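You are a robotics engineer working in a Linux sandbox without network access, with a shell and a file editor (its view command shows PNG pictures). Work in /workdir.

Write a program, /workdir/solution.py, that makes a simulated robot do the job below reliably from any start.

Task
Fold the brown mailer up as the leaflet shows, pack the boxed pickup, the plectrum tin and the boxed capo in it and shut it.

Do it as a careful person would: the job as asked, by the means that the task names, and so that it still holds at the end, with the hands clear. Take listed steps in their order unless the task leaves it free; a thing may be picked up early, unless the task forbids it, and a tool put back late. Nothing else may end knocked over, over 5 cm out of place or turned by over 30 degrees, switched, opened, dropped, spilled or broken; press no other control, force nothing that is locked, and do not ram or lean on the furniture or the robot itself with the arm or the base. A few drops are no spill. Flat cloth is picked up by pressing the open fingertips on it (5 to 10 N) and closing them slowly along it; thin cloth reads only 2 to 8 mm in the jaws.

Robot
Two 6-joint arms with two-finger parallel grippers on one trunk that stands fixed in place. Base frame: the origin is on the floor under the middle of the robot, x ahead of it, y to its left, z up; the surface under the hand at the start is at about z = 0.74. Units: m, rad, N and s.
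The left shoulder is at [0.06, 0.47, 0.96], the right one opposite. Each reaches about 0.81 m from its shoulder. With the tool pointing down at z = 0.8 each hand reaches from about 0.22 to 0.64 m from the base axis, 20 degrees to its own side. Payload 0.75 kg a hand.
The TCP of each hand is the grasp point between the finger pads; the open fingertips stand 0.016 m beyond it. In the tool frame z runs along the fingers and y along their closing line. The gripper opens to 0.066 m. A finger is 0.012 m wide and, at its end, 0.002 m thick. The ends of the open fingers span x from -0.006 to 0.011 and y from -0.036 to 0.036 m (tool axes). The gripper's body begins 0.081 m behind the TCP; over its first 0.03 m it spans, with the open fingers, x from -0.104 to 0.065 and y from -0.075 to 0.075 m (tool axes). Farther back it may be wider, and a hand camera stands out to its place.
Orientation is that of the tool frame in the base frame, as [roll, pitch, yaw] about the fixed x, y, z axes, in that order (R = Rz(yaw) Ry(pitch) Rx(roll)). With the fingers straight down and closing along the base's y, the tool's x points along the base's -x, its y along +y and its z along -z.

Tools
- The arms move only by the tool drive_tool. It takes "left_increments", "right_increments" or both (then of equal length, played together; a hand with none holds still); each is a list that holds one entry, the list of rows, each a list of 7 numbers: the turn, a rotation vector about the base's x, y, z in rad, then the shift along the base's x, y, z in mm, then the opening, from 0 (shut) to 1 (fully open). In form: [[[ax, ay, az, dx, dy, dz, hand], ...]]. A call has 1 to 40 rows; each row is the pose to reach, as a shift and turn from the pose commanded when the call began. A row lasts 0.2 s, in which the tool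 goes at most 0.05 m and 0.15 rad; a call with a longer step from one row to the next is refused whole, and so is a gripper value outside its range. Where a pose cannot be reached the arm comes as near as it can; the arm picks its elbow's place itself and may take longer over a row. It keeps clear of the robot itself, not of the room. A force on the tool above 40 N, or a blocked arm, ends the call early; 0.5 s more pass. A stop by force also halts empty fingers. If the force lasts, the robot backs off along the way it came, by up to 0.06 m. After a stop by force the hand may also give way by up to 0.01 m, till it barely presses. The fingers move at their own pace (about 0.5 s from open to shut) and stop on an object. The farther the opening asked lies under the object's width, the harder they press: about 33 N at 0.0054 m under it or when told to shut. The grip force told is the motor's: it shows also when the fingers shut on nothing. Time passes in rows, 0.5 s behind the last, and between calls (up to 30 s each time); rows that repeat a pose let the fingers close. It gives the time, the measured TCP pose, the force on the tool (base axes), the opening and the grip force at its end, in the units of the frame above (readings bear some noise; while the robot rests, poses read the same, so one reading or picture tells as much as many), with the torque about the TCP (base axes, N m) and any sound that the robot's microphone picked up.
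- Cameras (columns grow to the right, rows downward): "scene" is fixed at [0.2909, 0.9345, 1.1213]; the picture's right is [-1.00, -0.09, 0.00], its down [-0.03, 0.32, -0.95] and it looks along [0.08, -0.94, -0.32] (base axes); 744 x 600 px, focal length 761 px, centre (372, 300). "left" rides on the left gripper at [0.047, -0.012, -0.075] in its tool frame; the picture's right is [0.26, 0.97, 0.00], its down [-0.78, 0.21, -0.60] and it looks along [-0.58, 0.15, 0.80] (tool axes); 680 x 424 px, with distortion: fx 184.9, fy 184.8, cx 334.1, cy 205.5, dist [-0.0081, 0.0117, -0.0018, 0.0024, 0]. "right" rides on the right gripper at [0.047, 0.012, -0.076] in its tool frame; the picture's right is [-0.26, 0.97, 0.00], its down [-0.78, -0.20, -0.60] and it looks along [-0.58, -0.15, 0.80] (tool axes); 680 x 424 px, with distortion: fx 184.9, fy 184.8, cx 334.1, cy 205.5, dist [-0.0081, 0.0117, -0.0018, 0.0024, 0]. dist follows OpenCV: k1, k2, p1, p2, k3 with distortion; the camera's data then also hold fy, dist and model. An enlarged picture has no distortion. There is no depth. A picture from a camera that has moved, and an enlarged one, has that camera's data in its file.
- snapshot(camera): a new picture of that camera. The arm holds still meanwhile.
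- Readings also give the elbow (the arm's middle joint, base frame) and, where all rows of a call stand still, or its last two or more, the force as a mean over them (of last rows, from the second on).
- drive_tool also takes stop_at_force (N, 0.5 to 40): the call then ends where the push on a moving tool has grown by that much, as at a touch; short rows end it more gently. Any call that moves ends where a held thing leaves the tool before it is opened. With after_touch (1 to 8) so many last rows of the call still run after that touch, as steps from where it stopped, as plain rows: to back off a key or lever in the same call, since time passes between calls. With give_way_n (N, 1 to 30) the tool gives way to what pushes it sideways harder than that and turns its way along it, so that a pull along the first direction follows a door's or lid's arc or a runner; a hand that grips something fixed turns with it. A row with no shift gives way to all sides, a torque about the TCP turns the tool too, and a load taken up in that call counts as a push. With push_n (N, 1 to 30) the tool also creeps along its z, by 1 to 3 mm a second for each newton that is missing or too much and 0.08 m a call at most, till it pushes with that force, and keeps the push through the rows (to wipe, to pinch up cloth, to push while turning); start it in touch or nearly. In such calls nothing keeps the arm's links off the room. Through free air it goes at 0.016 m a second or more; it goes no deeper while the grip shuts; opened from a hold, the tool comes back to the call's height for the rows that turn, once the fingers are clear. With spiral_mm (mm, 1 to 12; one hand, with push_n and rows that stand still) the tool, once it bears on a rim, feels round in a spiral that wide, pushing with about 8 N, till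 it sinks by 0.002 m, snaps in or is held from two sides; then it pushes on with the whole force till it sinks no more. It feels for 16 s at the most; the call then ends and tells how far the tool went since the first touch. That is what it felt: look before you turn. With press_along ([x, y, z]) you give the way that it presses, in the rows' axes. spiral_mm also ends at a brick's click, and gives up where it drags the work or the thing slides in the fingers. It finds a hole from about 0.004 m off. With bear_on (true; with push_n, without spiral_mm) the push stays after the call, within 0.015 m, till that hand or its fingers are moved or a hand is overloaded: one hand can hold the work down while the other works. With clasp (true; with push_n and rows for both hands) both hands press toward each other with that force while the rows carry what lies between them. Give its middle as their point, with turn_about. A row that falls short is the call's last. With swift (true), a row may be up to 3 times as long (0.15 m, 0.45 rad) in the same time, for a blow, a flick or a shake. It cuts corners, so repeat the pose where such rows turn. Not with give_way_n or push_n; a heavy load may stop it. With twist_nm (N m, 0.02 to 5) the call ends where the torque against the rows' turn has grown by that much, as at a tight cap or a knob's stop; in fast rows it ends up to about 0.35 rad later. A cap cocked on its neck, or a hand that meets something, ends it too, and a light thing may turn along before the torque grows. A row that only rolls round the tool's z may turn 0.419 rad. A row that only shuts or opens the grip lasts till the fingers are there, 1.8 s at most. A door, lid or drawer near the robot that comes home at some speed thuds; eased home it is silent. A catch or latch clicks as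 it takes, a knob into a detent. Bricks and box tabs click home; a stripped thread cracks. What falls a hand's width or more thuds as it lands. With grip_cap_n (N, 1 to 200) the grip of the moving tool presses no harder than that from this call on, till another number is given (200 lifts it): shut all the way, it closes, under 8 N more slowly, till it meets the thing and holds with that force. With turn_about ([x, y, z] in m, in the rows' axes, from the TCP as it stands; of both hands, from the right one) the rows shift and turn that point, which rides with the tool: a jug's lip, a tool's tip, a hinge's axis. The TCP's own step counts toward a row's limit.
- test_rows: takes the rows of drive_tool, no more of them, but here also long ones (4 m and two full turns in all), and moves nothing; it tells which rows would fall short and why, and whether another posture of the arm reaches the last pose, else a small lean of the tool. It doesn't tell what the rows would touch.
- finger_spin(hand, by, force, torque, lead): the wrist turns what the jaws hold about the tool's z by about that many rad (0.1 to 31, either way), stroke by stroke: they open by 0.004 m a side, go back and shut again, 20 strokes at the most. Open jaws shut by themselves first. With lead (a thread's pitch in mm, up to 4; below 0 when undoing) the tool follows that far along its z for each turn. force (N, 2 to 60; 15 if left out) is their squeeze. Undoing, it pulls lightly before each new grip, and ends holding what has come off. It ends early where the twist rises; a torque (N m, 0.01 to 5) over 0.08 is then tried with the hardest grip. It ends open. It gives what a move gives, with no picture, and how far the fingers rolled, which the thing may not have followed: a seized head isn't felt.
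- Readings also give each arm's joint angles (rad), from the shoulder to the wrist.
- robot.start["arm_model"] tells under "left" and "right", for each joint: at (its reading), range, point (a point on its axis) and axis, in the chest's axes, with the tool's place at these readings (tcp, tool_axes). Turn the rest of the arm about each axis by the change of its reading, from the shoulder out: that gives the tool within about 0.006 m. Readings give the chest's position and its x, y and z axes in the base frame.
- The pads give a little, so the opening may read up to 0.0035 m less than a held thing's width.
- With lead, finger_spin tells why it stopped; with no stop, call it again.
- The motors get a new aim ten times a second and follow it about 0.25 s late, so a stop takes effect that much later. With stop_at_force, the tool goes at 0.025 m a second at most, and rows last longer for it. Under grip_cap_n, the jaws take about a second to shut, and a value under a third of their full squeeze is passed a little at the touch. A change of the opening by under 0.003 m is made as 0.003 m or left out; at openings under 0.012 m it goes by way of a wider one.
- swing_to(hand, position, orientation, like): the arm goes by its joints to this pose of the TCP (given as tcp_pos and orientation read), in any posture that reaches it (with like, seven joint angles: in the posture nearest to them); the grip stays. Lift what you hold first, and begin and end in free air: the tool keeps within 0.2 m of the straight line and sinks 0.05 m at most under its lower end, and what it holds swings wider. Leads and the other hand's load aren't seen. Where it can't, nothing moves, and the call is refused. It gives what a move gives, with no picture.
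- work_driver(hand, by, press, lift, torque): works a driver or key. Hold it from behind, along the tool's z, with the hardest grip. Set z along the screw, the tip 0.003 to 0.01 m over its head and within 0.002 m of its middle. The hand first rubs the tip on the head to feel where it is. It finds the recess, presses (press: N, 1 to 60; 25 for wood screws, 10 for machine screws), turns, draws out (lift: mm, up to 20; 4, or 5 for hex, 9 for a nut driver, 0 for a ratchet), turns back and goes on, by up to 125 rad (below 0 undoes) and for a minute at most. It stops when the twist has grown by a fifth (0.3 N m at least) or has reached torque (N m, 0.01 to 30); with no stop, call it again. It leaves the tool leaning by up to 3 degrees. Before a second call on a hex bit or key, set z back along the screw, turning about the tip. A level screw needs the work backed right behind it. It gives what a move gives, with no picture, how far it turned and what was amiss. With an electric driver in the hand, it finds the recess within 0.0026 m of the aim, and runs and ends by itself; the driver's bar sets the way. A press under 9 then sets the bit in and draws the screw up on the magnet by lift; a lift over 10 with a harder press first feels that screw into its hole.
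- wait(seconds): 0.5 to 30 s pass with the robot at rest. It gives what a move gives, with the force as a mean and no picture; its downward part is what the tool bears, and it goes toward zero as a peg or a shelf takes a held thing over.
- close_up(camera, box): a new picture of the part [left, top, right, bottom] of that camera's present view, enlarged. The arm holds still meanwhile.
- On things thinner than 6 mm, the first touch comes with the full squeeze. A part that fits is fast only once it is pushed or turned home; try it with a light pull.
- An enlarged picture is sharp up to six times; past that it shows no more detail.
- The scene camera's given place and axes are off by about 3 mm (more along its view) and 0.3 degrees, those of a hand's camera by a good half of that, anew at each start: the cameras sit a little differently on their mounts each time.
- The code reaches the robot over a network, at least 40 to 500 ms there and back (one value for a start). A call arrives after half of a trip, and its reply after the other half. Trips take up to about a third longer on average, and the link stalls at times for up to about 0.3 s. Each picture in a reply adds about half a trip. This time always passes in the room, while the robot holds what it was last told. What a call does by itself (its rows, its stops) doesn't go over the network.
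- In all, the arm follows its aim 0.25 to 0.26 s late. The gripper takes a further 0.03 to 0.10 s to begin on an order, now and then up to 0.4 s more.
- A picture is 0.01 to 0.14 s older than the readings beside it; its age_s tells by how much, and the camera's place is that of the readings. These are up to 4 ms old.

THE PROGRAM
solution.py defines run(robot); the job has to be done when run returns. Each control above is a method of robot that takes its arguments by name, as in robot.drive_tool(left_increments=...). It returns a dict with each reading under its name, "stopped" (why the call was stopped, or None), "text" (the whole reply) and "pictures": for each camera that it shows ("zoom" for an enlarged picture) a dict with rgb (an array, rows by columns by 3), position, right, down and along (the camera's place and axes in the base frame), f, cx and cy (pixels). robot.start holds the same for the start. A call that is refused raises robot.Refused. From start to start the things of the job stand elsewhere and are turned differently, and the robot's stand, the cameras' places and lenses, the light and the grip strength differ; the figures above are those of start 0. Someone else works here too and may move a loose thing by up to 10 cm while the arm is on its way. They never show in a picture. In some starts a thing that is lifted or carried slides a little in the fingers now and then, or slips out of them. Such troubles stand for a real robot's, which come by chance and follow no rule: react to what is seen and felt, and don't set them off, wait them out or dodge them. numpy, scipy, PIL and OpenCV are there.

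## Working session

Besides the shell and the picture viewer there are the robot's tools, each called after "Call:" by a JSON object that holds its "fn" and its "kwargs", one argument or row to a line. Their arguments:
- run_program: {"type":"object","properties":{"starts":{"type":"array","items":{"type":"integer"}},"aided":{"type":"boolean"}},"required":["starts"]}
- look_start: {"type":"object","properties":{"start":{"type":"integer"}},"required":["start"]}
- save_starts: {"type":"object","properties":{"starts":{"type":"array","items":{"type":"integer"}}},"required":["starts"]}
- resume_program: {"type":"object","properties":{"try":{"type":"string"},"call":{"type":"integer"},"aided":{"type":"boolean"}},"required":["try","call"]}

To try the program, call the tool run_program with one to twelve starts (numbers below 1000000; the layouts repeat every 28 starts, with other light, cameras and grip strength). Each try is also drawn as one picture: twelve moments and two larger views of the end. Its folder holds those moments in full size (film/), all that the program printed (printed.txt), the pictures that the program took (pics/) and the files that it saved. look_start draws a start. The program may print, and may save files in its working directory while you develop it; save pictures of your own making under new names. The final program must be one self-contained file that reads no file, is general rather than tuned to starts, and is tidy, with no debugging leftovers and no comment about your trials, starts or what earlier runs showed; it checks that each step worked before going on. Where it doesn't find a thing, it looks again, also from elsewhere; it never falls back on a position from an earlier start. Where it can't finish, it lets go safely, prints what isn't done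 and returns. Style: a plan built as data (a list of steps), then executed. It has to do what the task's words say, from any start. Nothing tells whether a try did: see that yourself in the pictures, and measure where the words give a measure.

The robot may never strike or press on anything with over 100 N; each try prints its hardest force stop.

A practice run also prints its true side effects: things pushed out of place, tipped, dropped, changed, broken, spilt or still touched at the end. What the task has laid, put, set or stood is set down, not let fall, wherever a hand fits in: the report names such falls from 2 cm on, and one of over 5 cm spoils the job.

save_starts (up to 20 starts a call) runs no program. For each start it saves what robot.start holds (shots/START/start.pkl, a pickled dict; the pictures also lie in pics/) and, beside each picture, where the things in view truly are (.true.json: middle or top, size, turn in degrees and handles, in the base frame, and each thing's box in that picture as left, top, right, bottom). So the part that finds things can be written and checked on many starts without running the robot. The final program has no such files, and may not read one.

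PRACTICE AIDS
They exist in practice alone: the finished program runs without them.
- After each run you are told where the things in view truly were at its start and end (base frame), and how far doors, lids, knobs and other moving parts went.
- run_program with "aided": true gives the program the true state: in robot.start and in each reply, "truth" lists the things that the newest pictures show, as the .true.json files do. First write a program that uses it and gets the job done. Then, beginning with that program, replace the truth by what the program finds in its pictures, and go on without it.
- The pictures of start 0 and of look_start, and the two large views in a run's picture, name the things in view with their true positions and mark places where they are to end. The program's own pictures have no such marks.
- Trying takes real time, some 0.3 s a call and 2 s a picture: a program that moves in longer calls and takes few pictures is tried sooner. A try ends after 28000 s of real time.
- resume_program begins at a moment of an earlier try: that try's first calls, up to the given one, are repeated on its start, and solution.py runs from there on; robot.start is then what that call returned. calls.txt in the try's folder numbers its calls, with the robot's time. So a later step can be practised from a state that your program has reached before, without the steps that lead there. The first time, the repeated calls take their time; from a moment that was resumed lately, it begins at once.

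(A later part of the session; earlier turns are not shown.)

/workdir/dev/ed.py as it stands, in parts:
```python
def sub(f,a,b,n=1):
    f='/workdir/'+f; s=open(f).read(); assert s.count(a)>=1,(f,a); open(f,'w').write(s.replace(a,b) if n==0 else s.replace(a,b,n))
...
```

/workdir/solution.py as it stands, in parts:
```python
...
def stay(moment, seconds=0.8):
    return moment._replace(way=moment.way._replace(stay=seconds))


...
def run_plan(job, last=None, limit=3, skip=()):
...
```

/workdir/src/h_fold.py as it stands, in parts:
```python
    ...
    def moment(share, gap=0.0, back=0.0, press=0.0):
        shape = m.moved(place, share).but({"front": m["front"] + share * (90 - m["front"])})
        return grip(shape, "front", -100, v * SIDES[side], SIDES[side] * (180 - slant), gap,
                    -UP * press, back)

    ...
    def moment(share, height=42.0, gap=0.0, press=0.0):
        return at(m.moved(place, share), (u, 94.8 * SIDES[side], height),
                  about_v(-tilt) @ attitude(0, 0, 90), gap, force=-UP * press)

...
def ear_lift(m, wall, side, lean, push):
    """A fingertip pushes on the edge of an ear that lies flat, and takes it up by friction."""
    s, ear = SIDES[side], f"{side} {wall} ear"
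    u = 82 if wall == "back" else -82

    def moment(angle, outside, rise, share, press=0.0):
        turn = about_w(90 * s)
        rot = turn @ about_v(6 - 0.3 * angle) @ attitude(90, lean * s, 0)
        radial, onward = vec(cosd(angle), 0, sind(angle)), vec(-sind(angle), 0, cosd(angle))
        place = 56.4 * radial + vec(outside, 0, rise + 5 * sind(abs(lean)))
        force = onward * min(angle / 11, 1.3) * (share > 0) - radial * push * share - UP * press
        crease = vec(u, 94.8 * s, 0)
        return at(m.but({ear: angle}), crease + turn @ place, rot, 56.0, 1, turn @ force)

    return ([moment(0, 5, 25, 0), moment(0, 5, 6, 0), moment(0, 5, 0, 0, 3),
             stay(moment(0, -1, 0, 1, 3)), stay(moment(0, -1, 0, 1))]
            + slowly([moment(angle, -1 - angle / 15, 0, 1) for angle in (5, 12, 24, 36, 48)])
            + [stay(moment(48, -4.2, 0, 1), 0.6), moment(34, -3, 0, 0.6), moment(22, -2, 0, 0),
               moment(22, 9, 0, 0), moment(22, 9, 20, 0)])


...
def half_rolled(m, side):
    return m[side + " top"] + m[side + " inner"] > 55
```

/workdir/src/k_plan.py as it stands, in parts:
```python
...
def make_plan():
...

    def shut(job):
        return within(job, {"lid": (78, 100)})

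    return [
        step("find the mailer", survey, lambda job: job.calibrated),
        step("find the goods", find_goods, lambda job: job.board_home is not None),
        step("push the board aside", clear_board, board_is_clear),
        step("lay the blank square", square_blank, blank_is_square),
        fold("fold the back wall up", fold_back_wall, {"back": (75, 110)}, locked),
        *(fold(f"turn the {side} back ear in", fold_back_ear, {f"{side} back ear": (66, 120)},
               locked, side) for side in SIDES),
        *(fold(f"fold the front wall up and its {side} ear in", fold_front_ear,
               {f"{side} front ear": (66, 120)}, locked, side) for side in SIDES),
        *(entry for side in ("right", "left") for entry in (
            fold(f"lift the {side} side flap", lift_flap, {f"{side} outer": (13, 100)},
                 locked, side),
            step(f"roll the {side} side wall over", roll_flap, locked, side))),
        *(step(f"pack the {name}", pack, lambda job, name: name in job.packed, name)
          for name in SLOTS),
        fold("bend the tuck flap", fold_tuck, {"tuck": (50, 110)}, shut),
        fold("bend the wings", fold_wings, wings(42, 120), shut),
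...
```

View /workdir/runs/090_start105/film.png

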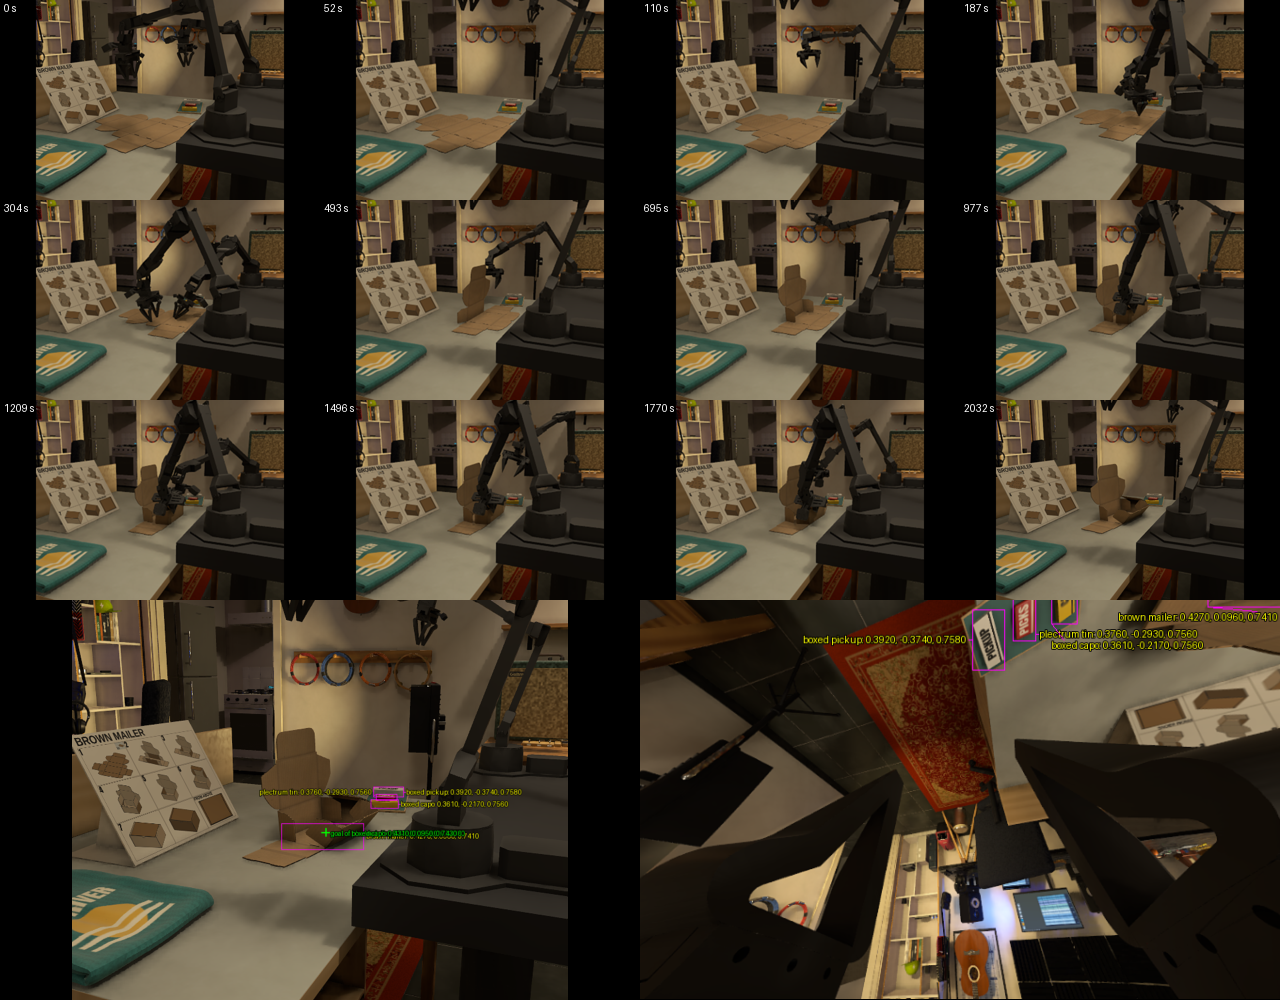

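```bash
cd /workdir; python3 dev/obs.py 090_start105 300 545 | cut -c1-150; for r in 082_start74 083_start96 083_start87 082_start68; do echo $r; sed -n '/before roll the right/,/before lift the left/p' runs/$r/log.txt | grep -E "^ +(\.|T) |HEARD|STOP" | awk '/^ +\. /{sub(/^ +\. /,""); sub(/l tip.* r tip/,"r tip"); printf "%s", $0; next} {sub(/^ +/," "); print}' | cut -c1-170 | head -12; done
```

```text
310 inspect rrr x=406 y=98 yaw=-4 back=85 LBE=74 lid=2 RBE=77 RFE=96 front=88 LFE=69
312 confirm r x=406 y=98 yaw=-4 back=85 LBE=74 lid=2 RBE=77 RFE=96 front=88 LFE=69
325 inspect rrr x=408 y=104 yaw=-4 back=81 LBE=74 lid=2 RBE=77 RT=8 RFE=96 front=89 LFE=69
328 confirm r x=408 y=104 yaw=-4 back=81 LBE=74 lid=2 RBE=77 RT=8 RFE=96 front=89 LFE=69
338 inspect rrr x=408 y=103 yaw=-4 back=90 LBE=74 lid=3 RBE=76 RT=8 RFE=96 RO=13 front=88 LFE=69
341 confirm r x=408 y=103 yaw=-4 back=90 LBE=74 lid=3 RBE=76 RT=8 RFE=96 RO=13 front=88 LFE=69
375 inspect rrrrr x=411 y=105 yaw=-3 back=85 LBE=74 lid=2 RI=72 RBE=82 RT=38 RFE=90 RO=49 front=87 LFE=69
378 confirm r x=411 y=105 yaw=-3 back=85 LBE=74 lid=2 RI=72 RBE=82 RT=38 RFE=90 RO=49 front=87 LFE=69
386 inspect rrr x=411 y=105 yaw=-3 back=91 LBE=74 lid=2 RI=72 RT=38 RFE=90 front=87 LFE=69
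389 confirm r x=411 y=105 yaw=-3 back=91 LBE=74 lid=2 RI=72 RBE=88 RT=38 RFE=90 RO=49 front=87 LFE=69
425 inspect rrrrrrrr x=411 y=101 yaw=-5 z=5 tilt=2 back=90 LBE=74 LO=2 lid=2 RI=77 RBE=87 RT=34 RFE=89 RO=52 front=87 LFE=69
443 inspect lrrll x=431 y=101 yaw=-10 back=83 LBE=74 lid=2 RI=76 RBE=81 RT=34 RFE=89 RO=49 front=51 LFE=69
453 inspect llr x=431 y=101 yaw=-10 back=83 LBE=74 lid=2 RI=76 RBE=81 RT=34 RFE=89 RO=49 front=51 LFE=69
456 confirm l x=431 y=101 yaw=-10 back=83 LBE=74 lid=2 RI=76 RBE=81 RT=34 RFE=89 RO=49 front=51 LFE=69
470 inspect rrrrr x=406 y=98 yaw=-4 back=83 LBE=74 lid=2 RI=75 RBE=80 RT=34 RFE=89 RO=49 front=89 LFE=69
473 confirm r x=406 y=98 yaw=-4 back=83 LBE=74 lid=2 RI=75 RBE=80 RT=34 RFE=89 RO=49 front=89 LFE=69
481 inspect rrr x=406 y=98 yaw=-4 back=90 LBE=74 lid=2 RI=75 RBE=87 RT=34 RFE=89 RO=49 front=89 LFE=69
484 confirm r x=406 y=98 yaw=-4 back=90 LBE=74 lid=2 RI=75 RBE=87 RT=34 RFE=89 RO=49 front=89 LFE=69
513 inspect rrrrr x=408 y=98 yaw=-4 back=90 LBE=74 lid=2 RI=77 RBE=86 RT=32 RFE=89 RO=50 front=88 LFE=69
515 confirm r x=408 y=98 yaw=-4 back=90 LBE=74 lid=2 RI=77 RBE=86 RT=32 RFE=89 RO=50 front=88 LFE=69
539 inspect rrr x=407 y=98 yaw=-4 back=89 LBE=74 lid=2 RI=77 RBE=86 RT=32 RFE=88 RO=49 front=88 LFE=69
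082_start74
338 r tip [  0 -92  24] want [ -5 -95  16] gap 8.4/0 F [11 16 -4] T x=417 y=98 yaw=-3 RO=90 front=88 RT=68 back=84 RI=112
340 r tip [ -2 -94  24] want [ -5 -95  16] gap 8.4/0 F [-12 -18   7] T x=416 y=97 yaw=-4 RO=90 front=88 RT=70 back=84 RI=110
342 r tip [ -7 -95   2] want [ -5 -95   4] gap 9.3/0 F [ -8 -11  22] T x=416 y=96 yaw=-4 RO=90 front=88 RT=75 back=84 RI=105
344 r tip [ -6 -94   3] want [ -5 -95   2] gap 14.9/15 F [ 9 14  3] T x=416 y=96 yaw=-4 RO=90 front=88 RT=74 back=84 RI=106
346 r tip [ -4 -94  30] want [ -5 -95  26] gap 8.4/0 F [10 16 -1] T x=416 y=97 yaw=-4 RO=90 front=88 RT=73 back=84 RI=107
348 r tip [ -5 -95  30] want [ -5 -95  26] gap 8.4/0 F [-11 -19   5] T x=416 y=96 yaw=-4 RO=90 front=88 RT=71 back=84 RI=109
350 r tip [ -9 -96   2] want [ -5 -95  14] gap 9.0/0 F [ 0  0 18] T x=416 y=95 yaw=-4 RO=90 front=88 RT=76 back=84 RI=104
352 r tip [ -7 -93   3] want [ -5 -95   2] gap 14.9/15 F [0 1 4] T x=416 y=95 yaw=-4 RO=90 front=88 RT=75 back=84 RI=104
354 r tip [ -5 -95  37] want [ -5 -95  38] gap 8.7/0 F [ 2  2 -3] T x=417 y=96 yaw=-3 RO=90 front=88 RT=74 back=84 RI=106
356 r tip [ -5 -95  37] want [ -5 -95  38] gap 8.7/0 F [-12 -19   0] T x=417 y=96 yaw=-4 RO=90 front=88 RT=72 back=84 RI=108
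358 r tip [-15 -97   6] want [ -5 -95  26] gap 9.9/0 F [ 7 12  9] T x=416 y=94 yaw=-4 RO=90 front=88 RT=76 back=84 RI=104
360 r tip [ -8 -94   3] want [ -5 -95   6] gap 14.9/15 F [5 7 2] T x=416 y=95 yaw=-4 RO=90 front=87 RT=76 back=84 RI=103
083_start96
300 r tip [ -9 -93  24] want [-10 -95  16] gap 8.7/0 F [ 9 14  3] T x=418 y=98 yaw=-3 RI=109 RT=71 front=88 back=86 RO=90
302 r tip [ -9 -94  24] want [-10 -95  16] gap 8.7/0 F [-10 -16   9] T x=417 y=98 yaw=-4 RI=103 RT=78 front=88 back=86 RO=90
 HEARD 304 click, click
304 r tip [-12 -94   4] want [-10 -95   4] gap 9.3/0 F [ 0  0 24] T x=417 y=97 yaw=-4 RI=99 RT=81 front=88 back=88 RO=90
306 r tip [-11 -94   4] want [-10 -95   4] gap 15.3/15 F [-5 -8  4] T x=417 y=97 yaw=-4 RI=98 RT=81 front=88 back=88 RO=90
308 r tip [-11 -94  86] want [-10 -93  88] gap 0.0/0 F [10 17 -4] T x=417 y=97 yaw=-4 RI=98 RT=81 front=88 back=88 RO=90
083_start87
340 r tip [ -8 -94  24] want [-10 -95  16] gap 8.4/0 F [ 7 14  1] T x=411 y=106 yaw=-3 RO=90 RT=70 front=89 RI=110 back=86
342 r tip [ -9 -94  22] want [-10 -95  16] gap 8.4/0 F [ -8 -16   7] T x=411 y=105 yaw=-3 RO=90 RT=78 front=89 RI=102 back=86
 HEARD 344 click, click
344 r tip [-13 -95   3] want [-10 -95   4] gap 9.4/0 F [-2 -4 25] T x=410 y=105 yaw=-3 RO=90 RT=80 front=89 RI=100 back=88
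346 r tip [-11 -93   4] want [-10 -95   3] gap 15.4/15 F [-2 -4  4] T x=410 y=105 yaw=-3 RO=90 RT=80 front=89 RI=99 back=88
348 r tip [-14 -93  85] want [-10 -93  88] gap 0.0/0 F [11 19 -4] T x=410 y=105 yaw=-3 RO=90 RT=80 front=89 RI=99
082_start68
325 r tip [ -7 -93  27] want [-10 -95  16] gap 8.6/0 F [ 7 10 -1] T x=414 y=102 yaw=-3 front=89 back=86 RO=90 RT=70 RI=110
327 r tip [ -8 -93  26] want [-10 -95  16] gap 8.6/0 F [-10 -16   9] T x=413 y=101 yaw=-3 front=89 back=86 RO=90 RT=78 RI=102
 HEARD 329 click, click
329 r tip [-12 -94   4] want [-10 -95   4] gap 9.5/0 F [ 0  2 23] T x=413 y=100 yaw=-4 front=89 back=88 RO=90 RT=80 RI=100
331 r tip [-10 -93   4] want [-10 -95   4] gap 15.4/15 F [4 4 1] T x=413 y=100 yaw=-4 front=89 back=88 RO=90 RT=80 RI=99
333 r tip [-11 -94  88] want [-10 -93  88] gap 0.0/0 F [ 9 14 -3] T x=413 y=100 yaw=-4 front=89 back=88 RO=90 RT=80 RI=99
```

```bash
cd /workdir; python3 - <<'E'
import sys; sys.path.insert(0,'dev')
from ed import *
sub('src/h_fold.py','''moment(0, 5, 6, 0), moment(0, 5, 0, 0, 3),
             stay(moment(0, -1, 0, 1, 3)),''','''moment(0, 5, 6, 0), stay(moment(0, 5, 0, 0, 3), 0.6),
             stay(moment(0, -1, 0, 1, 2)),''')
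sub('src/k_plan.py','''    def shut(job):''','''    def covered(job, side):
        return side in job.locked or half_rolled(job.mailer, side)

    def shut(job):''')
sub('src/k_plan.py','''{f"{side} back ear": (66, 120)},
               locked, side)''','''{f"{side} back ear": (66, 120)},
               covered, side)''')
sub('src/k_plan.py','''{f"{side} front ear": (66, 120)}, locked, side)''','''{f"{side} front ear": (66, 120)}, covered, side)''')
E
cat > dev/x.py <<'E'
def experiment(job):
    run_plan(job, limit=4)
E
sh dev/all.sh 22 23 24 25; sh dev/build.sh; awk 'length>100' solution.py; python3 -m pyflakes solution.py; cp solution.py dev/final_091.py
```

```text
22: 15 14 4 15 14 15 11 15 12 6 9 3 12 10 10 7 2 9 14 15 8 13 -1 15 8 3 3 -1 6 0 1 11 15 14 15 15 15  * DONE {} x=368 y=244 yaw=8  cpu 47 s, robot 2152 s
23: 15 15 15 15 14 15 11 15 12 6 9 3 12 10 10 7 2 7 14 3 2 13 -1 15 8 4 1 1 6 0 1 11 15 14 15 15 15  * DONE {} x=311 y=141 yaw=23  cpu 52 s, robot 2138 s
24: 15 11 15 14 15 11 15 12 6 9 3 12 10 10 7 2 8 14 3 2 13 -1 15 8 4 4 -1 6 0 1 11 15 14 15 15  * DONE {} x=288 y=138 yaw=-15  cpu 52 s, robot 2067 s
25: 14 13 11 15 14 15 6 15 12 6 7 1 13 9 12 7 2 8 14 3 2 13 -1 15 8 4 4 -0 6 0 1 11 15 14 15 15  * DONE {} x=294 y=119 yaw=-10  cpu 51 s, robot 2126 s
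python3.13: No module named pyflakes
```

```bash
cd /workdir; cmp solution.py dev/final_091.py && echo same
```

```text
same
```

Call:
{"fn": "run_program", "kwargs": {
  "starts": [106,107,108,109,110,111,112,113,114,115,116,117]
}}

```text
start 106: the program ran to its end; ended at 2203 s after 619 calls; force stops 0; side effects: none; picture: runs/091_start106/film.png
truly, at the start (base frame, m): brown mailer middle [0.369, 0.244, 0.741], turned -82.0 degrees; boxed pickup middle [0.474, -0.202, 0.758], turned -146.0 degrees; brown mailer inside top [0.372, 0.245, 0.743], turned -82.0 degrees; plectrum tin middle [0.432, -0.132, 0.756], turned -155.0 degrees; boxed capo middle [0.392, -0.064, 0.756], turned -144.0 degrees; brown mailer front wall middle [0.273, 0.23, 0.741], turned to 0.0 degrees (shut 90.0, open 0.0); brown mailer back wall middle [0.465, 0.258, 0.741], turned to -0.0 degrees (shut 90.0, open 0.0); brown mailer left outer wall middle [0.349, 0.377, 0.741], turned to 0.0 degrees (shut 90.0, open 0.0); brown mailer left front ear middle [0.256, 0.352, 0.741], turned to -0.0 degrees (shut 90.0, open 0.0); brown mailer right outer wall middle [0.388, 0.112, 0.741], turned to 0.0 degrees (shut 90.0, open 0.0); brown mailer right front ear middle [0.291, 0.109, 0.741], turned to -0.0 degrees (shut 90.0, open 0.0); order board middle [0.434, -0.135, 0.744], turned -149.0 degrees; brown mailer left wall top middle [0.344, 0.415, 0.741], turned to 0.0 degrees (shut 90.0, open 0.0); brown mailer left back ear middle [0.446, 0.379, 0.741], turned to 0.0 degrees (shut 90.0, open 0.0); brown mailer right inner wall middle [0.399, 0.035, 0.741], turned to 0.0 degrees (shut 90.0, open 0.0); brown mailer right back ear middle [0.481, 0.137, 0.741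], turned to 0.0 degrees (shut 90.0, open 0.0)
truly, at the end (base frame, m): 
truly, parts that move: brown mailer front wall turns from 90 (shut) to 0 (open) degrees: 0 at the start, 0 to 90.2 on the way, 89.3 at the end; brown mailer back wall turns from 90 (shut) to 0 (open) degrees: -0 at the start, -0 to 160.9 on the way, 91.1 at the end; brown mailer left outer wall turns from 90 (shut) to 0 (open) degrees: 0 at the start, 0 to 90.3 on the way, 89.6 at the end; brown mailer left front ear turns from 90 (shut) to 0 (open) degrees: -0 at the start, -0 to 147.7 on the way, 89.5 at the end; brown mailer right outer wall turns from 90 (shut) to 0 (open) degrees: 0 at the start, -0.7 to 90.3 on the way, 89.7 at the end; brown mailer right front ear turns from 90 (shut) to 0 (open) degrees: -0 at the start, -0 to 145.7 on the way, 89.6 at the end; brown mailer left wall top turns from 90 (shut) to 0 (open) degrees: 0 at the start, 0 to 94.6 on the way, 92.5 at the end; brown mailer left back ear turns from 90 (shut) to 0 (open) degrees: 0 at the start, -73.8 to 144.1 on the way, 89.6 at the end
The mailer is folded, packed and shut.

start 107: the program ran to its end; ended at 2460 s after 651 calls; force stops 1, the hardest at 40 N; side effects: none; picture: runs/091_start107/film.png
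truly, at the start (base frame, m): brown mailer middle [0.311, 0.141, 0.741], turned -67.0 degrees; boxed pickup middle [0.351, -0.275, 0.758], turned 130.0 degrees; brown mailer inside top [0.314, 0.142, 0.743], turned -67.0 degrees; plectrum tin middle [0.417, -0.226, 0.756], turned 121.0 degrees; boxed capo middle [0.48, -0.18, 0.756], turned 132.0 degrees; brown mailer back wall middle [0.4, 0.179, 0.741], turned to -0.0 degrees (shut 90.0, open 0.0); brown mailer front wall middle [0.222, 0.103, 0.741], turned to 0.0 degrees (shut 90.0, open 0.0); order board middle [0.414, -0.229, 0.744], turned 127.0 degrees; brown mailer right outer wall middle [0.363, 0.018, 0.741], turned to 0.0 degrees (shut 90.0, open 0.0); brown mailer right back ear middle [0.447, 0.066, 0.741], turned to 0.0 degrees (shut 90.0, open 0.0); brown mailer left outer wall middle [0.258, 0.264, 0.741], turned to 0.0 degrees (shut 90.0, open 0.0); brown mailer right front ear middle [0.271, -0.01, 0.741], turned to -0.0 degrees (shut 90.0, open 0.0); brown mailer right wall top middle [0.379, -0.018, 0.741], turned to 0.0 degrees (shut 90.0, open 0.0); brown mailer left back ear middle [0.35, 0.291, 0.741], turned to 0.0 degrees (shut 90.0, open 0.0); brown mailer left front ear middle [0.174, 0.216, 0.741], turned to -0.0 degrees (shut 90.0, open 0.0); brown mailer lid middle [0.488, 0.216, 0.741], turned to -0.0 degrees (shut 90.0, open 0.0)
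truly, at the end (base frame, m): 
truly, parts that move: brown mailer back wall turns from 90 (shut) to 0 (open) degrees: -0 at the start, -0 to 158.9 on the way, 90.7 at the end; brown mailer front wall turns from 90 (shut) to 0 (open) degrees: 0 at the start, 0 to 91 on the way, 89.6 at the end; brown mailer right outer wall turns from 90 (shut) to 0 (open) degrees: 0 at the start, 0 to 90.3 on the way, 89.7 at the end; brown mailer right back ear turns from 90 (shut) to 0 (open) degrees: 0 at the start, -67.6 to 135 on the way, 89.6 at the end; brown mailer left outer wall turns from 90 (shut) to 0 (open) degrees: 0 at the start, -0.1 to 90.3 on the way, 89.6 at the end; brown mailer right front ear turns from 90 (shut) to 0 (open) degrees: -0 at the start, -0 to 148.8 on the way, 89.6 at the end; brown mailer right wall top turns from 90 (shut) to 0 (open) degrees: 0 at the start, 0 to 82.9 on the way, 82.7 at the end; brown mailer left back ear turns from 90 (shut) to 0 (open) degrees: 0 at the start, -67.6 to 136.1 on the way, 89.6 at the end
roll the left side wall over: stopped in row 14 (left hand): the force on the tool passed its limit at 40 N (the readings are from after the stop); the commanded pose is now the measured one
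The mailer is folded, packed and shut.

start 108: the program ran to its end; ended at 2084 s after 569 calls; force stops 0; side effects: none; picture: runs/091_start108/film.png
truly, at the start (base frame, m): brown mailer middle [0.288, 0.138, 0.741], turned -105.0 degrees; boxed pickup middle [0.277, -0.311, 0.758], turned 102.0 degrees; brown mailer inside top [0.291, 0.137, 0.743], turned -105.0 degrees; plectrum tin middle [0.358, -0.298, 0.756], turned 93.0 degrees; boxed capo middle [0.435, -0.286, 0.756], turned 104.0 degrees; brown mailer right back ear middle [0.348, -0.005, 0.741], turned to 0.0 degrees (shut 90.0, open 0.0); order board middle [0.354, -0.299, 0.744], turned 99.0 degrees; brown mailer back wall middle [0.381, 0.113, 0.741], turned to -0.0 degrees (shut 90.0, open 0.0); brown mailer right outer wall middle [0.252, 0.009, 0.741], turned to 0.0 degrees (shut 90.0, open 0.0); brown mailer right lid wing middle [0.444, -0.022, 0.741], turned to 0.0 degrees (shut 90.0, open 0.0); brown mailer right wall top middle [0.242, -0.028, 0.741], turned to 0.0 degrees (shut 90.0, open 0.0); brown mailer lid middle [0.473, 0.088, 0.741], turned to -0.0 degrees (shut 90.0, open 0.0); brown mailer right inner wall middle [0.232, -0.065, 0.741], turned to 0.0 degrees (shut 90.0, open 0.0); brown mailer right front ear middle [0.163, 0.045, 0.741], turned to -0.0 degrees (shut 90.0, open 0.0); brown mailer front wall middle [0.194, 0.164, 0.741], turned to 0.0 degrees (shut 90.0, open 0.0); brown mailer left back ear middle [0.412, 0.232, 0.741], turned to 0.0 degrees (shut 90.0, open 0.0)
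truly, at the end (base frame, m): 
truly, parts that move: brown mailer right back ear turns from 90 (shut) to 0 (open) degrees: 0 at the start, -56.1 to 130.3 on the way, 89.6 at the end; brown mailer back wall turns from 90 (shut) to 0 (open) degrees: -0 at the start, -0 to 155.4 on the way, 91 at the end; brown mailer right outer wall turns from 90 (shut) to 0 (open) degrees: 0 at the start, 0 to 90.3 on the way, 89.7 at the end; brown mailer right lid wing turns from 90 (shut) to 0 (open) degrees: 0 at the start, -2.5 to 153.1 on the way, 97.4 at the end; brown mailer right wall top turns from 90 (shut) to 0 (open) degrees: 0 at the start, -0.6 to 80.3 on the way, 79.8 at the end; brown mailer lid turns from 90 (shut) to 0 (open) degrees: -0 at the start, -6.5 to 91.2 on the way, 91.2 at the end; brown mailer right inner wall turns from 90 (shut) to 0 (open) degrees: 0 at the start, -0.4 to 110.2 on the way, 99.6 at the end; brown mailer right front ear turns from 90 (shut) to 0 (open) degrees: -0 at the start, -0 to 145.3 on the way, 89.6 at the end
The mailer is folded, packed and shut.

start 109: the program ran to its end; ended at 2318 s after 600 calls; force stops 0; side effects: none; picture: runs/091_start109/film.png
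truly, at the start (base frame, m): brown mailer middle [0.294, 0.119, 0.741], turned -100.0 degrees; boxed pickup middle [0.264, -0.347, 0.758], turned 142.0 degrees; brown mailer inside top [0.297, 0.118, 0.743], turned -100.0 degrees; plectrum tin middle [0.318, -0.285, 0.756], turned 133.0 degrees; boxed capo middle [0.369, -0.226, 0.756], turned 144.0 degrees; order board middle [0.315, -0.288, 0.744], turned 139.0 degrees; brown mailer right outer wall middle [0.269, -0.013, 0.741], turned to 0.0 degrees (shut 90.0, open 0.0); brown mailer right wall top middle [0.262, -0.051, 0.741], turned to 0.0 degrees (shut 90.0, open 0.0); brown mailer right back ear middle [0.366, -0.019, 0.741], turned to 0.0 degrees (shut 90.0, open 0.0); brown mailer right front ear middle [0.177, 0.015, 0.741], turned to -0.0 degrees (shut 90.0, open 0.0); brown mailer right inner wall middle [0.256, -0.089, 0.741], turned to 0.0 degrees (shut 90.0, open 0.0); brown mailer back wall middle [0.389, 0.101, 0.741], turned to -0.0 degrees (shut 90.0, open 0.0); brown mailer front wall middle [0.198, 0.136, 0.741], turned to 0.0 degrees (shut 90.0, open 0.0); brown mailer right lid wing middle [0.463, -0.028, 0.741], turned to 0.0 degrees (shut 90.0, open 0.0); brown mailer lid middle [0.483, 0.084, 0.741], turned to -0.0 degrees (shut 90.0, open 0.0); brown mailer left outer wall middle [0.318, 0.251, 0.741], turned to 0.0 degrees (shut 90.0, open 0.0)
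truly, at the end (base frame, m): 
truly, parts that move: brown mailer right outer wall turns from 90 (shut) to 0 (open) degrees: 0 at the start, -0.1 to 90.3 on the way, 89.7 at the end; brown mailer right wall top turns from 90 (shut) to 0 (open) degrees: 0 at the start, 0 to 80.3 on the way, 80.1 at the end; brown mailer right back ear turns from 90 (shut) to 0 (open) degrees: 0 at the start, -52.9 to 133.4 on the way, 89.6 at the end; brown mailer right front ear turns from 90 (shut) to 0 (open) degrees: -0 at the start, -0 to 156.3 on the way, 89.6 at the end; brown mailer right inner wall turns from 90 (shut) to 0 (open) degrees: 0 at the start, 0 to 110.3 on the way, 99.2 at the end; brown mailer back wall turns from 90 (shut) to 0 (open) degrees: -0 at the start, -0 to 154.5 on the way, 91 at the end; brown mailer front wall turns from 90 (shut) to 0 (open) degrees: 0 at the start, 0 to 90.2 on the way, 89.4 at the end; brown mailer right lid wing turns from 90 (shut) to 0 (open) degrees: 0 at the start, -6.5 to 153.5 on the way, 100.9 at the end
The mailer is folded, packed and shut.

start 110: the program ran to its end; ended at 2222 s after 621 calls; force stops 1, the hardest at 40 N; side effects: none; picture: runs/091_start110/film.png
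truly, at the start (base frame, m): brown mailer middle [0.31, 0.074, 0.741], turned -81.0 degrees; boxed pickup middle [0.385, -0.392, 0.758], turned -130.0 degrees; brown mailer inside top [0.313, 0.075, 0.743], turned -81.0 degrees; plectrum tin middle [0.325, -0.336, 0.756], turned -139.0 degrees; boxed capo middle [0.267, -0.283, 0.756], turned -128.0 degrees; brown mailer right outer wall middle [0.33, -0.058, 0.741], turned to 0.0 degrees (shut 90.0, open 0.0); brown mailer right front ear middle [0.233, -0.061, 0.741], turned to -0.0 degrees (shut 90.0, open 0.0); brown mailer right wall top middle [0.336, -0.097, 0.741], turned to 0.0 degrees (shut 90.0, open 0.0); brown mailer front wall middle [0.214, 0.06, 0.741], turned to 0.0 degrees (shut 90.0, open 0.0); order board middle [0.328, -0.339, 0.744], turned -133.0 degrees; brown mailer right inner wall middle [0.341, -0.134, 0.741], turned to 0.0 degrees (shut 90.0, open 0.0); brown mailer right back ear middle [0.423, -0.032, 0.741], turned to 0.0 degrees (shut 90.0, open 0.0); brown mailer back wall middle [0.406, 0.089, 0.741], turned to -0.0 degrees (shut 90.0, open 0.0); brown mailer left front ear middle [0.196, 0.181, 0.741], turned to -0.0 degrees (shut 90.0, open 0.0); brown mailer left outer wall middle [0.289, 0.207, 0.741], turned to 0.0 degrees (shut 90.0, open 0.0); brown mailer right lid wing middle [0.517, -0.009, 0.741], turned to 0.0 degrees (shut 90.0, open 0.0)
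truly, at the end (base frame, m): brown mailer middle [0.365, 0.105, 0.741], turned -91.0 degrees
truly, parts that move: brown mailer right outer wall turns from 90 (shut) to 0 (open) degrees: 0 at the start, 0 to 90.3 on the way, 89.7 at the end; brown mailer right front ear turns from 90 (shut) to 0 (open) degrees: -0 at the start, -0 to 155.1 on the way, 89.6 at the end; brown mailer right wall top turns from 90 (shut) to 0 (open) degrees: 0 at the start, -0.6 to 81.2 on the way, 80.6 at the end; brown mailer front wall turns from 90 (shut) to 0 (open) degrees: 0 at the start, 0 to 90.7 on the way, 89.3 at the end; brown mailer right inner wall turns from 90 (shut) to 0 (open) degrees: 0 at the start, -0.5 to 110.6 on the way, 98.7 at the end; brown mailer right back ear turns from 90 (shut) to 0 (open) degrees: 0 at the start, -67.7 to 135.4 on the way, 89.6 at the end; brown mailer back wall turns from 90 (shut) to 0 (open) degrees: -0 at the start, -0 to 159 on the way, 91.1 at the end; brown mailer left front ear turns from 90 (shut) to 0 (open) degrees: -0 at the start, -0 to 140.8 on the way, 89.5 at the end
roll the right side wall over: stopped in row 14 (right hand): the force on the tool passed its limit at 40 N (the readings are from after the stop); the commanded pose is now the measured one
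The mailer is folded, packed and shut.

start 111: the program ran to its end; ended at 2359 s after 609 calls; force stops 0; side effects: none; picture: runs/091_start111/film.png
truly, at the start (base frame, m): brown mailer middle [0.38, 0.251, 0.741], turned -80.0 degrees; boxed pickup middle [0.434, -0.161, 0.758], turned -100.0 degrees; brown mailer inside top [0.384, 0.252, 0.743], turned -80.0 degrees; plectrum tin middle [0.354, -0.143, 0.756], turned -109.0 degrees; boxed capo middle [0.278, -0.125, 0.756], turned -98.0 degrees; brown mailer back wall middle [0.476, 0.268, 0.741], turned to -0.0 degrees (shut 90.0, open 0.0); brown mailer front wall middle [0.285, 0.234, 0.741], turned to 0.0 degrees (shut 90.0, open 0.0); brown mailer right outer wall middle [0.403, 0.119, 0.741], turned to 0.0 degrees (shut 90.0, open 0.0); brown mailer left outer wall middle [0.357, 0.383, 0.741], turned to 0.0 degrees (shut 90.0, open 0.0); brown mailer right back ear middle [0.495, 0.147, 0.741], turned to 0.0 degrees (shut 90.0, open 0.0); brown mailer left back ear middle [0.453, 0.388, 0.741], turned to 0.0 degrees (shut 90.0, open 0.0); brown mailer right front ear middle [0.307, 0.114, 0.741], turned to -0.0 degrees (shut 90.0, open 0.0); brown mailer left front ear middle [0.265, 0.355, 0.741], turned to -0.0 degrees (shut 90.0, open 0.0); brown mailer right wall top middle [0.41, 0.081, 0.741], turned to 0.0 degrees (shut 90.0, open 0.0); brown mailer left wall top middle [0.35, 0.421, 0.741], turned to 0.0 degrees (shut 90.0, open 0.0); brown mailer lid middle [0.57, 0.284, 0.741], turned to -0.0 degrees (shut 90.0, open 0.0)
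truly, at the end (base frame, m): 
truly, parts that move: brown mailer back wall turns from 90 (shut) to 0 (open) degrees: -0 at the start, -0 to 155 on the way, 91.1 at the end; brown mailer front wall turns from 90 (shut) to 0 (open) degrees: 0 at the start, 0 to 90.4 on the way, 89.3 at the end; brown mailer right outer wall turns from 90 (shut) to 0 (open) degrees: 0 at the start, 0 to 90.3 on the way, 89.7 at the end; brown mailer left outer wall turns from 90 (shut) to 0 (open) degrees: 0 at the start, 0 to 90.3 on the way, 89.6 at the end; brown mailer right back ear turns from 90 (shut) to 0 (open) degrees: 0 at the start, -55 to 134.3 on the way, 89.6 at the end; brown mailer left back ear turns from 90 (shut) to 0 (open) degrees: 0 at the start, -55.5 to 137.5 on the way, 89.6 at the end; brown mailer right front ear turns from 90 (shut) to 0 (open) degrees: -0 at the start, -0 to 146.1 on the way, 89.6 at the end; brown mailer left front ear turns from 90 (shut) to 0 (open) degrees: -0 at the start, -0 to 145.6 on the way, 89.5 at the end
The mailer is folded, packed and shut.

start 112: the program ran to its end; ended at 2343 s after 660 calls; force stops 0; side effects: none; picture: runs/091_start112/film.png
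truly, at the start (base frame, m): brown mailer middle [0.319, 0.145, 0.741], turned -97.0 degrees; boxed pickup middle [0.397, -0.166, 0.758], turned -70.0 degrees; brown mailer inside top [0.323, 0.144, 0.743], turned -97.0 degrees; plectrum tin middle [0.319, -0.19, 0.756], turned -79.0 degrees; boxed capo middle [0.244, -0.212, 0.756], turned -68.0 degrees; brown mailer back wall middle [0.415, 0.133, 0.741], turned to -0.0 degrees (shut 90.0, open 0.0); brown mailer lid middle [0.51, 0.121, 0.741], turned to -0.0 degrees (shut 90.0, open 0.0); brown mailer right back ear middle [0.398, 0.011, 0.741], turned to 0.0 degrees (shut 90.0, open 0.0); brown mailer left back ear middle [0.429, 0.254, 0.741], turned to 0.0 degrees (shut 90.0, open 0.0); brown mailer right outer wall middle [0.302, 0.012, 0.741], turned to 0.0 degrees (shut 90.0, open 0.0); brown mailer left outer wall middle [0.336, 0.278, 0.741], turned to 0.0 degrees (shut 90.0, open 0.0); brown mailer right lid wing middle [0.496, 0.008, 0.741], turned to 0.0 degrees (shut 90.0, open 0.0); brown mailer left lid wing middle [0.524, 0.233, 0.741], turned to 0.0 degrees (shut 90.0, open 0.0); brown mailer front wall middle [0.223, 0.157, 0.741], turned to 0.0 degrees (shut 90.0, open 0.0); brown mailer right wall top middle [0.297, -0.027, 0.741], turned to 0.0 degrees (shut 90.0, open 0.0); brown mailer left wall top middle [0.34, 0.316, 0.741], turned to 0.0 degrees (shut 90.0, open 0.0)
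truly, at the end (base frame, m): 
truly, parts that move: brown mailer back wall turns from 90 (shut) to 0 (open) degrees: -0 at the start, -0 to 156.3 on the way, 91.1 at the end; brown mailer lid turns from 90 (shut) to 0 (open) degrees: -0 at the start, -5.7 to 91.1 on the way, 91.1 at the end; brown mailer right back ear turns from 90 (shut) to 0 (open) degrees: 0 at the start, -59.3 to 135.2 on the way, 89.6 at the end; brown mailer left back ear turns from 90 (shut) to 0 (open) degrees: 0 at the start, -59.3 to 135.9 on the way, 89.6 at the end; brown mailer right outer wall turns from 90 (shut) to 0 (open) degrees: 0 at the start, 0 to 90.3 on the way, 89.7 at the end; brown mailer left outer wall turns from 90 (shut) to 0 (open) degrees: 0 at the start, 0 to 90.3 on the way, 89.6 at the end; brown mailer right lid wing turns from 90 (shut) to 0 (open) degrees: 0 at the start, -5.9 to 156.2 on the way, 97.6 at the end; brown mailer left lid wing turns from 90 (shut) to 0 (open) degrees: 0 at the start, 0 to 152.7 on the way, 97.5 at the end
pack the tin: stopped in row 7 (right hand): the held thing left the tool; the commanded pose is now the measured one
The mailer is folded, packed and shut.

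start 113: the program ran to its end; ended at 2256 s after 618 calls; force stops 0; side effects: none; picture: runs/091_start113/film.png
truly, at the start (base frame, m): brown mailer middle [0.308, 0.075, 0.741], turned -69.0 degrees; boxed pickup middle [0.411, -0.232, 0.758], turned -45.0 degrees; brown mailer inside top [0.312, 0.076, 0.743], turned -69.0 degrees; plectrum tin middle [0.351, -0.287, 0.756], turned -54.0 degrees; boxed capo middle [0.293, -0.34, 0.756], turned -43.0 degrees; brown mailer back wall middle [0.399, 0.11, 0.741], turned to -0.0 degrees (shut 90.0, open 0.0); brown mailer right outer wall middle [0.356, -0.05, 0.741], turned to 0.0 degrees (shut 90.0, open 0.0); brown mailer right back ear middle [0.442, -0.005, 0.741], turned to 0.0 degrees (shut 90.0, open 0.0); brown mailer front wall middle [0.218, 0.04, 0.741], turned to 0.0 degrees (shut 90.0, open 0.0); brown mailer right wall top middle [0.37, -0.086, 0.741], turned to 0.0 degrees (shut 90.0, open 0.0); brown mailer right front ear middle [0.263, -0.074, 0.741], turned to -0.0 degrees (shut 90.0, open 0.0); order board middle [0.354, -0.284, 0.744], turned -48.0 degrees; brown mailer lid middle [0.488, 0.144, 0.741], turned to -0.0 degrees (shut 90.0, open 0.0); brown mailer left back ear middle [0.354, 0.224, 0.741], turned to 0.0 degrees (shut 90.0, open 0.0); brown mailer left outer wall middle [0.26, 0.2, 0.741], turned to 0.0 degrees (shut 90.0, open 0.0); brown mailer right inner wall middle [0.384, -0.122, 0.741], turned to 0.0 degrees (shut 90.0, open 0.0)
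truly, at the end (base frame, m): 
truly, parts that move: brown mailer back wall turns from 90 (shut) to 0 (open) degrees: -0 at the start, -0 to 159.9 on the way, 91.1 at the end; brown mailer right outer wall turns from 90 (shut) to 0 (open) degrees: 0 at the start, 0 to 90.4 on the way, 89.7 at the end; brown mailer right back ear turns from 90 (shut) to 0 (open) degrees: 0 at the start, -70.8 to 132 on the way, 89.6 at the end; brown mailer front wall turns from 90 (shut) to 0 (open) degrees: 0 at the start, 0 to 89.6 on the way, 89.3 at the end; brown mailer right wall top turns from 90 (shut) to 0 (open) degrees: 0 at the start, -0.9 to 85.6 on the way, 81.3 at the end; brown mailer right front ear turns from 90 (shut) to 0 (open) degrees: -0 at the start, -0 to 152.8 on the way, 89.6 at the end; brown mailer lid turns from 90 (shut) to 0 (open) degrees: -0 at the start, -6.8 to 91.1 on the way, 91.1 at the end; brown mailer left back ear turns from 90 (shut) to 0 (open) degrees: 0 at the start, -70.8 to 143.3 on the way, 89.6 at the end
The mailer is folded, packed and shut.

start 114: the program ran to its end; ended at 2224 s after 618 calls; force stops 0; side effects: none; picture: runs/091_start114/film.png
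truly, at the start (base frame, m): brown mailer middle [0.307, 0.152, 0.741], turned -79.0 degrees; boxed pickup middle [0.437, -0.263, 0.758], turned -101.0 degrees; brown mailer inside top [0.311, 0.153, 0.743], turned -79.0 degrees; plectrum tin middle [0.358, -0.243, 0.756], turned -110.0 degrees; boxed capo middle [0.282, -0.224, 0.756], turned -99.0 degrees; brown mailer right outer wall middle [0.331, 0.021, 0.741], turned to 0.0 degrees (shut 90.0, open 0.0); brown mailer right back ear middle [0.423, 0.05, 0.741], turned to 0.0 degrees (shut 90.0, open 0.0); brown mailer back wall middle [0.402, 0.17, 0.741], turned to -0.0 degrees (shut 90.0, open 0.0); brown mailer right wall top middle [0.338, -0.017, 0.741], turned to 0.0 degrees (shut 90.0, open 0.0); brown mailer right front ear middle [0.235, 0.014, 0.741], turned to -0.0 degrees (shut 90.0, open 0.0); brown mailer front wall middle [0.212, 0.135, 0.741], turned to 0.0 degrees (shut 90.0, open 0.0); brown mailer right inner wall middle [0.345, -0.055, 0.741], turned to 0.0 degrees (shut 90.0, open 0.0); order board middle [0.362, -0.244, 0.744], turned -104.0 degrees; brown mailer right lid wing middle [0.517, 0.076, 0.741], turned to 0.0 degrees (shut 90.0, open 0.0); brown mailer lid middle [0.496, 0.188, 0.741], turned to -0.0 degrees (shut 90.0, open 0.0); brown mailer left back ear middle [0.378, 0.291, 0.741], turned to 0.0 degrees (shut 90.0, open 0.0)
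truly, at the end (base frame, m): 
truly, parts that move: brown mailer right outer wall turns from 90 (shut) to 0 (open) degrees: 0 at the start, 0 to 90.3 on the way, 89.7 at the end; brown mailer right back ear turns from 90 (shut) to 0 (open) degrees: 0 at the start, -61.9 to 132.1 on the way, 89.6 at the end; brown mailer back wall turns from 90 (shut) to 0 (open) degrees: -0 at the start, -0 to 157.2 on the way, 91 at the end; brown mailer right wall top turns from 90 (shut) to 0 (open) degrees: 0 at the start, -0.3 to 80.2 on the way, 79.6 at the end; brown mailer right front ear turns from 90 (shut) to 0 (open) degrees: -0 at the start, -0 to 149 on the way, 89.6 at the end; brown mailer front wall turns from 90 (shut) to 0 (open) degrees: 0 at the start, 0 to 90 on the way, 89.3 at the end; brown mailer right inner wall turns from 90 (shut) to 0 (open) degrees: 0 at the start, -0.2 to 110 on the way, 99.7 at the end; brown mailer right lid wing turns from 90 (shut) to 0 (open) degrees: 0 at the start, -5.3 to 159.6 on the way, 97.5 at the end
The mailer is folded, packed and shut.

start 115: the program ran to its end; ended at 2242 s after 604 calls; force stops 1, the hardest at 40 N; side effects: none; picture: runs/091_start115/film.png
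truly, at the start (base frame, m): brown mailer middle [0.316, 0.242, 0.741], turned -56.0 degrees; boxed pickup middle [0.451, -0.22, 0.758], turned -106.0 degrees; brown mailer inside top [0.319, 0.245, 0.743], turned -56.0 degrees; plectrum tin middle [0.373, -0.193, 0.756], turned -115.0 degrees; boxed capo middle [0.299, -0.169, 0.756], turned -104.0 degrees; brown mailer right front ear middle [0.306, 0.087, 0.741], turned to -0.0 degrees (shut 90.0, open 0.0); order board middle [0.377, -0.195, 0.744], turned -109.0 degrees; brown mailer right outer wall middle [0.391, 0.132, 0.741], turned to 0.0 degrees (shut 90.0, open 0.0); brown mailer right wall top middle [0.413, 0.099, 0.741], turned to 0.0 degrees (shut 90.0, open 0.0); brown mailer front wall middle [0.236, 0.188, 0.741], turned to 0.0 degrees (shut 90.0, open 0.0); brown mailer right inner wall middle [0.435, 0.068, 0.741], turned to 0.0 degrees (shut 90.0, open 0.0); brown mailer right back ear middle [0.464, 0.195, 0.741], turned to 0.0 degrees (shut 90.0, open 0.0); brown mailer back wall middle [0.397, 0.297, 0.741], turned to -0.0 degrees (shut 90.0, open 0.0); brown mailer left front ear middle [0.168, 0.29, 0.741], turned to -0.0 degrees (shut 90.0, open 0.0); brown mailer left outer wall middle [0.241, 0.353, 0.741], turned to 0.0 degrees (shut 90.0, open 0.0); brown mailer right lid wing middle [0.539, 0.257, 0.741], turned to 0.0 degrees (shut 90.0, open 0.0)
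truly, at the end (base frame, m): 
truly, parts that move: brown mailer right front ear turns from 90 (shut) to 0 (open) degrees: -0 at the start, -0 to 145.7 on the way, 89.6 at the end; brown mailer right outer wall turns from 90 (shut) to 0 (open) degrees: 0 at the start, 0 to 90.3 on the way, 89.7 at the end; brown mailer right wall top turns from 90 (shut) to 0 (open) degrees: 0 at the start, -0.4 to 81.1 on the way, 81.1 at the end; brown mailer front wall turns from 90 (shut) to 0 (open) degrees: 0 at the start, 0 to 89.7 on the way, 89.3 at the end; brown mailer right inner wall turns from 90 (shut) to 0 (open) degrees: 0 at the start, -0.4 to 110.3 on the way, 98.2 at the end; brown mailer right back ear turns from 90 (shut) to 0 (open) degrees: 0 at the start, -73.3 to 135.2 on the way, 89.6 at the end; brown mailer back wall turns from 90 (shut) to 0 (open) degrees: -0 at the start, -0 to 160.7 on the way, 91.1 at the end; brown mailer left front ear turns from 90 (shut) to 0 (open) degrees: -0 at the start, -0 to 142.5 on the way, 89.5 at the end
turn the left back ear in: stopped in row 24 (right hand): the force on the tool passed its limit at 40 N (the readings are from after the stop); the commanded pose is now the measured one
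The mailer is folded, packed and shut.

start 116: the program ran to its end; ended at 2351 s after 617 calls; force stops 0; side effects: none; picture: runs/091_start116/film.png
truly, at the start (base frame, m): brown mailer middle [0.324, 0.123, 0.741], turned -124.0 degrees; boxed pickup middle [0.44, -0.233, 0.758], turned -86.0 degrees; brown mailer inside top [0.327, 0.121, 0.743], turned -124.0 degrees; plectrum tin middle [0.358, -0.234, 0.756], turned -95.0 degrees; boxed capo middle [0.28, -0.235, 0.756], turned -84.0 degrees; order board middle [0.362, -0.234, 0.744], turned -89.0 degrees; brown mailer back wall middle [0.404, 0.068, 0.741], turned to -0.0 degrees (shut 90.0, open 0.0); brown mailer right back ear middle [0.334, -0.032, 0.741], turned to 0.0 degrees (shut 90.0, open 0.0); brown mailer right outer wall middle [0.248, 0.012, 0.741], turned to 0.0 degrees (shut 90.0, open 0.0); brown mailer right lid wing middle [0.419, -0.079, 0.741], turned to 0.0 degrees (shut 90.0, open 0.0); brown mailer right wall top middle [0.226, -0.02, 0.741], turned to 0.0 degrees (shut 90.0, open 0.0); brown mailer lid middle [0.483, 0.015, 0.741], turned to -0.0 degrees (shut 90.0, open 0.0); brown mailer front wall middle [0.244, 0.178, 0.741], turned to 0.0 degrees (shut 90.0, open 0.0); brown mailer right front ear middle [0.176, 0.076, 0.741], turned to -0.0 degrees (shut 90.0, open 0.0); brown mailer right inner wall middle [0.205, -0.051, 0.741], turned to 0.0 degrees (shut 90.0, open 0.0); brown mailer left back ear middle [0.472, 0.171, 0.741], turned to 0.0 degrees (shut 90.0, open 0.0)
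truly, at the end (base frame, m): 
truly, parts that move: brown mailer back wall turns from 90 (shut) to 0 (open) degrees: -0 at the start, -0 to 151.3 on the way, 91.1 at the end; brown mailer right back ear turns from 90 (shut) to 0 (open) degrees: 0 at the start, -41.6 to 133.5 on the way, 89.6 at the end; brown mailer right outer wall turns from 90 (shut) to 0 (open) degrees: 0 at the start, 0 to 90.4 on the way, 89.7 at the end; brown mailer right lid wing turns from 90 (shut) to 0 (open) degrees: 0 at the start, -1.5 to 151.3 on the way, 97.5 at the end; brown mailer right wall top turns from 90 (shut) to 0 (open) degrees: 0 at the start, 0 to 80.4 on the way, 79.4 at the end; brown mailer lid turns from 90 (shut) to 0 (open) degrees: -0 at the start, -6.9 to 91.1 on the way, 91.1 at the end; brown mailer front wall turns from 90 (shut) to 0 (open) degrees: 0 at the start, 0 to 90.6 on the way, 89.3 at the end; brown mailer right front ear turns from 90 (shut) to 0 (open) degrees: -0 at the start, -0 to 153.9 on the way, 89.6 at the end
The mailer is folded, packed and shut.

start 117: the program ran to its end; ended at 2377 s after 586 calls; force stops 0; side effects: none; picture: runs/091_start117/film.png
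truly, at the start (base frame, m): brown mailer middle [0.316, 0.123, 0.741], turned -107.0 degrees; boxed pickup middle [0.503, -0.248, 0.758], turned -96.0 degrees; brown mailer inside top [0.319, 0.122, 0.743], turned -107.0 degrees; plectrum tin middle [0.422, -0.235, 0.756], turned -105.0 degrees; boxed capo middle [0.345, -0.222, 0.756], turned -94.0 degrees; order board middle [0.426, -0.236, 0.744], turned -99.0 degrees; brown mailer back wall middle [0.409, 0.096, 0.741], turned to -0.0 degrees (shut 90.0, open 0.0); brown mailer front wall middle [0.223, 0.151, 0.741], turned to 0.0 degrees (shut 90.0, open 0.0); brown mailer right outer wall middle [0.277, -0.005, 0.741], turned to 0.0 degrees (shut 90.0, open 0.0); brown mailer right back ear middle [0.372, -0.021, 0.741], turned to 0.0 degrees (shut 90.0, open 0.0); brown mailer left outer wall middle [0.354, 0.252, 0.741], turned to 0.0 degrees (shut 90.0, open 0.0); brown mailer left back ear middle [0.442, 0.214, 0.741], turned to 0.0 degrees (shut 90.0, open 0.0); brown mailer lid middle [0.5, 0.069, 0.741], turned to -0.0 degrees (shut 90.0, open 0.0); brown mailer right wall top middle [0.266, -0.042, 0.741], turned to 0.0 degrees (shut 90.0, open 0.0); brown mailer right lid wing middle [0.468, -0.041, 0.741], turned to 0.0 degrees (shut 90.0, open 0.0); brown mailer right front ear middle [0.189, 0.033, 0.741], turned to -0.0 degrees (shut 90.0, open 0.0)
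truly, at the end (base frame, m): brown mailer inside top [0.376, 0.094, 0.743], turned -90.0 degrees
truly, parts that move: brown mailer back wall turns from 90 (shut) to 0 (open) degrees: -0 at the start, -0 to 158.4 on the way, 91.1 at the end; brown mailer front wall turns from 90 (shut) to 0 (open) degrees: 0 at the start, 0 to 89.6 on the way, 89.3 at the end; brown mailer right outer wall turns from 90 (shut) to 0 (open) degrees: 0 at the start, 0 to 90.3 on the way, 89.7 at the end; brown mailer right back ear turns from 90 (shut) to 0 (open) degrees: 0 at the start, -65.8 to 134.9 on the way, 89.6 at the end; brown mailer left outer wall turns from 90 (shut) to 0 (open) degrees: 0 at the start, 0 to 90.3 on the way, 89.6 at the end; brown mailer left back ear turns from 90 (shut) to 0 (open) degrees: 0 at the start, -65.8 to 138.6 on the way, 89.6 at the end; brown mailer lid turns from 90 (shut) to 0 (open) degrees: -0 at the start, -9.6 to 91.1 on the way, 91.1 at the end; brown mailer right wall top turns from 90 (shut) to 0 (open) degrees: 0 at the start, 0 to 82.6 on the way, 82.4 at the end
The mailer is folded, packed and shut.
```

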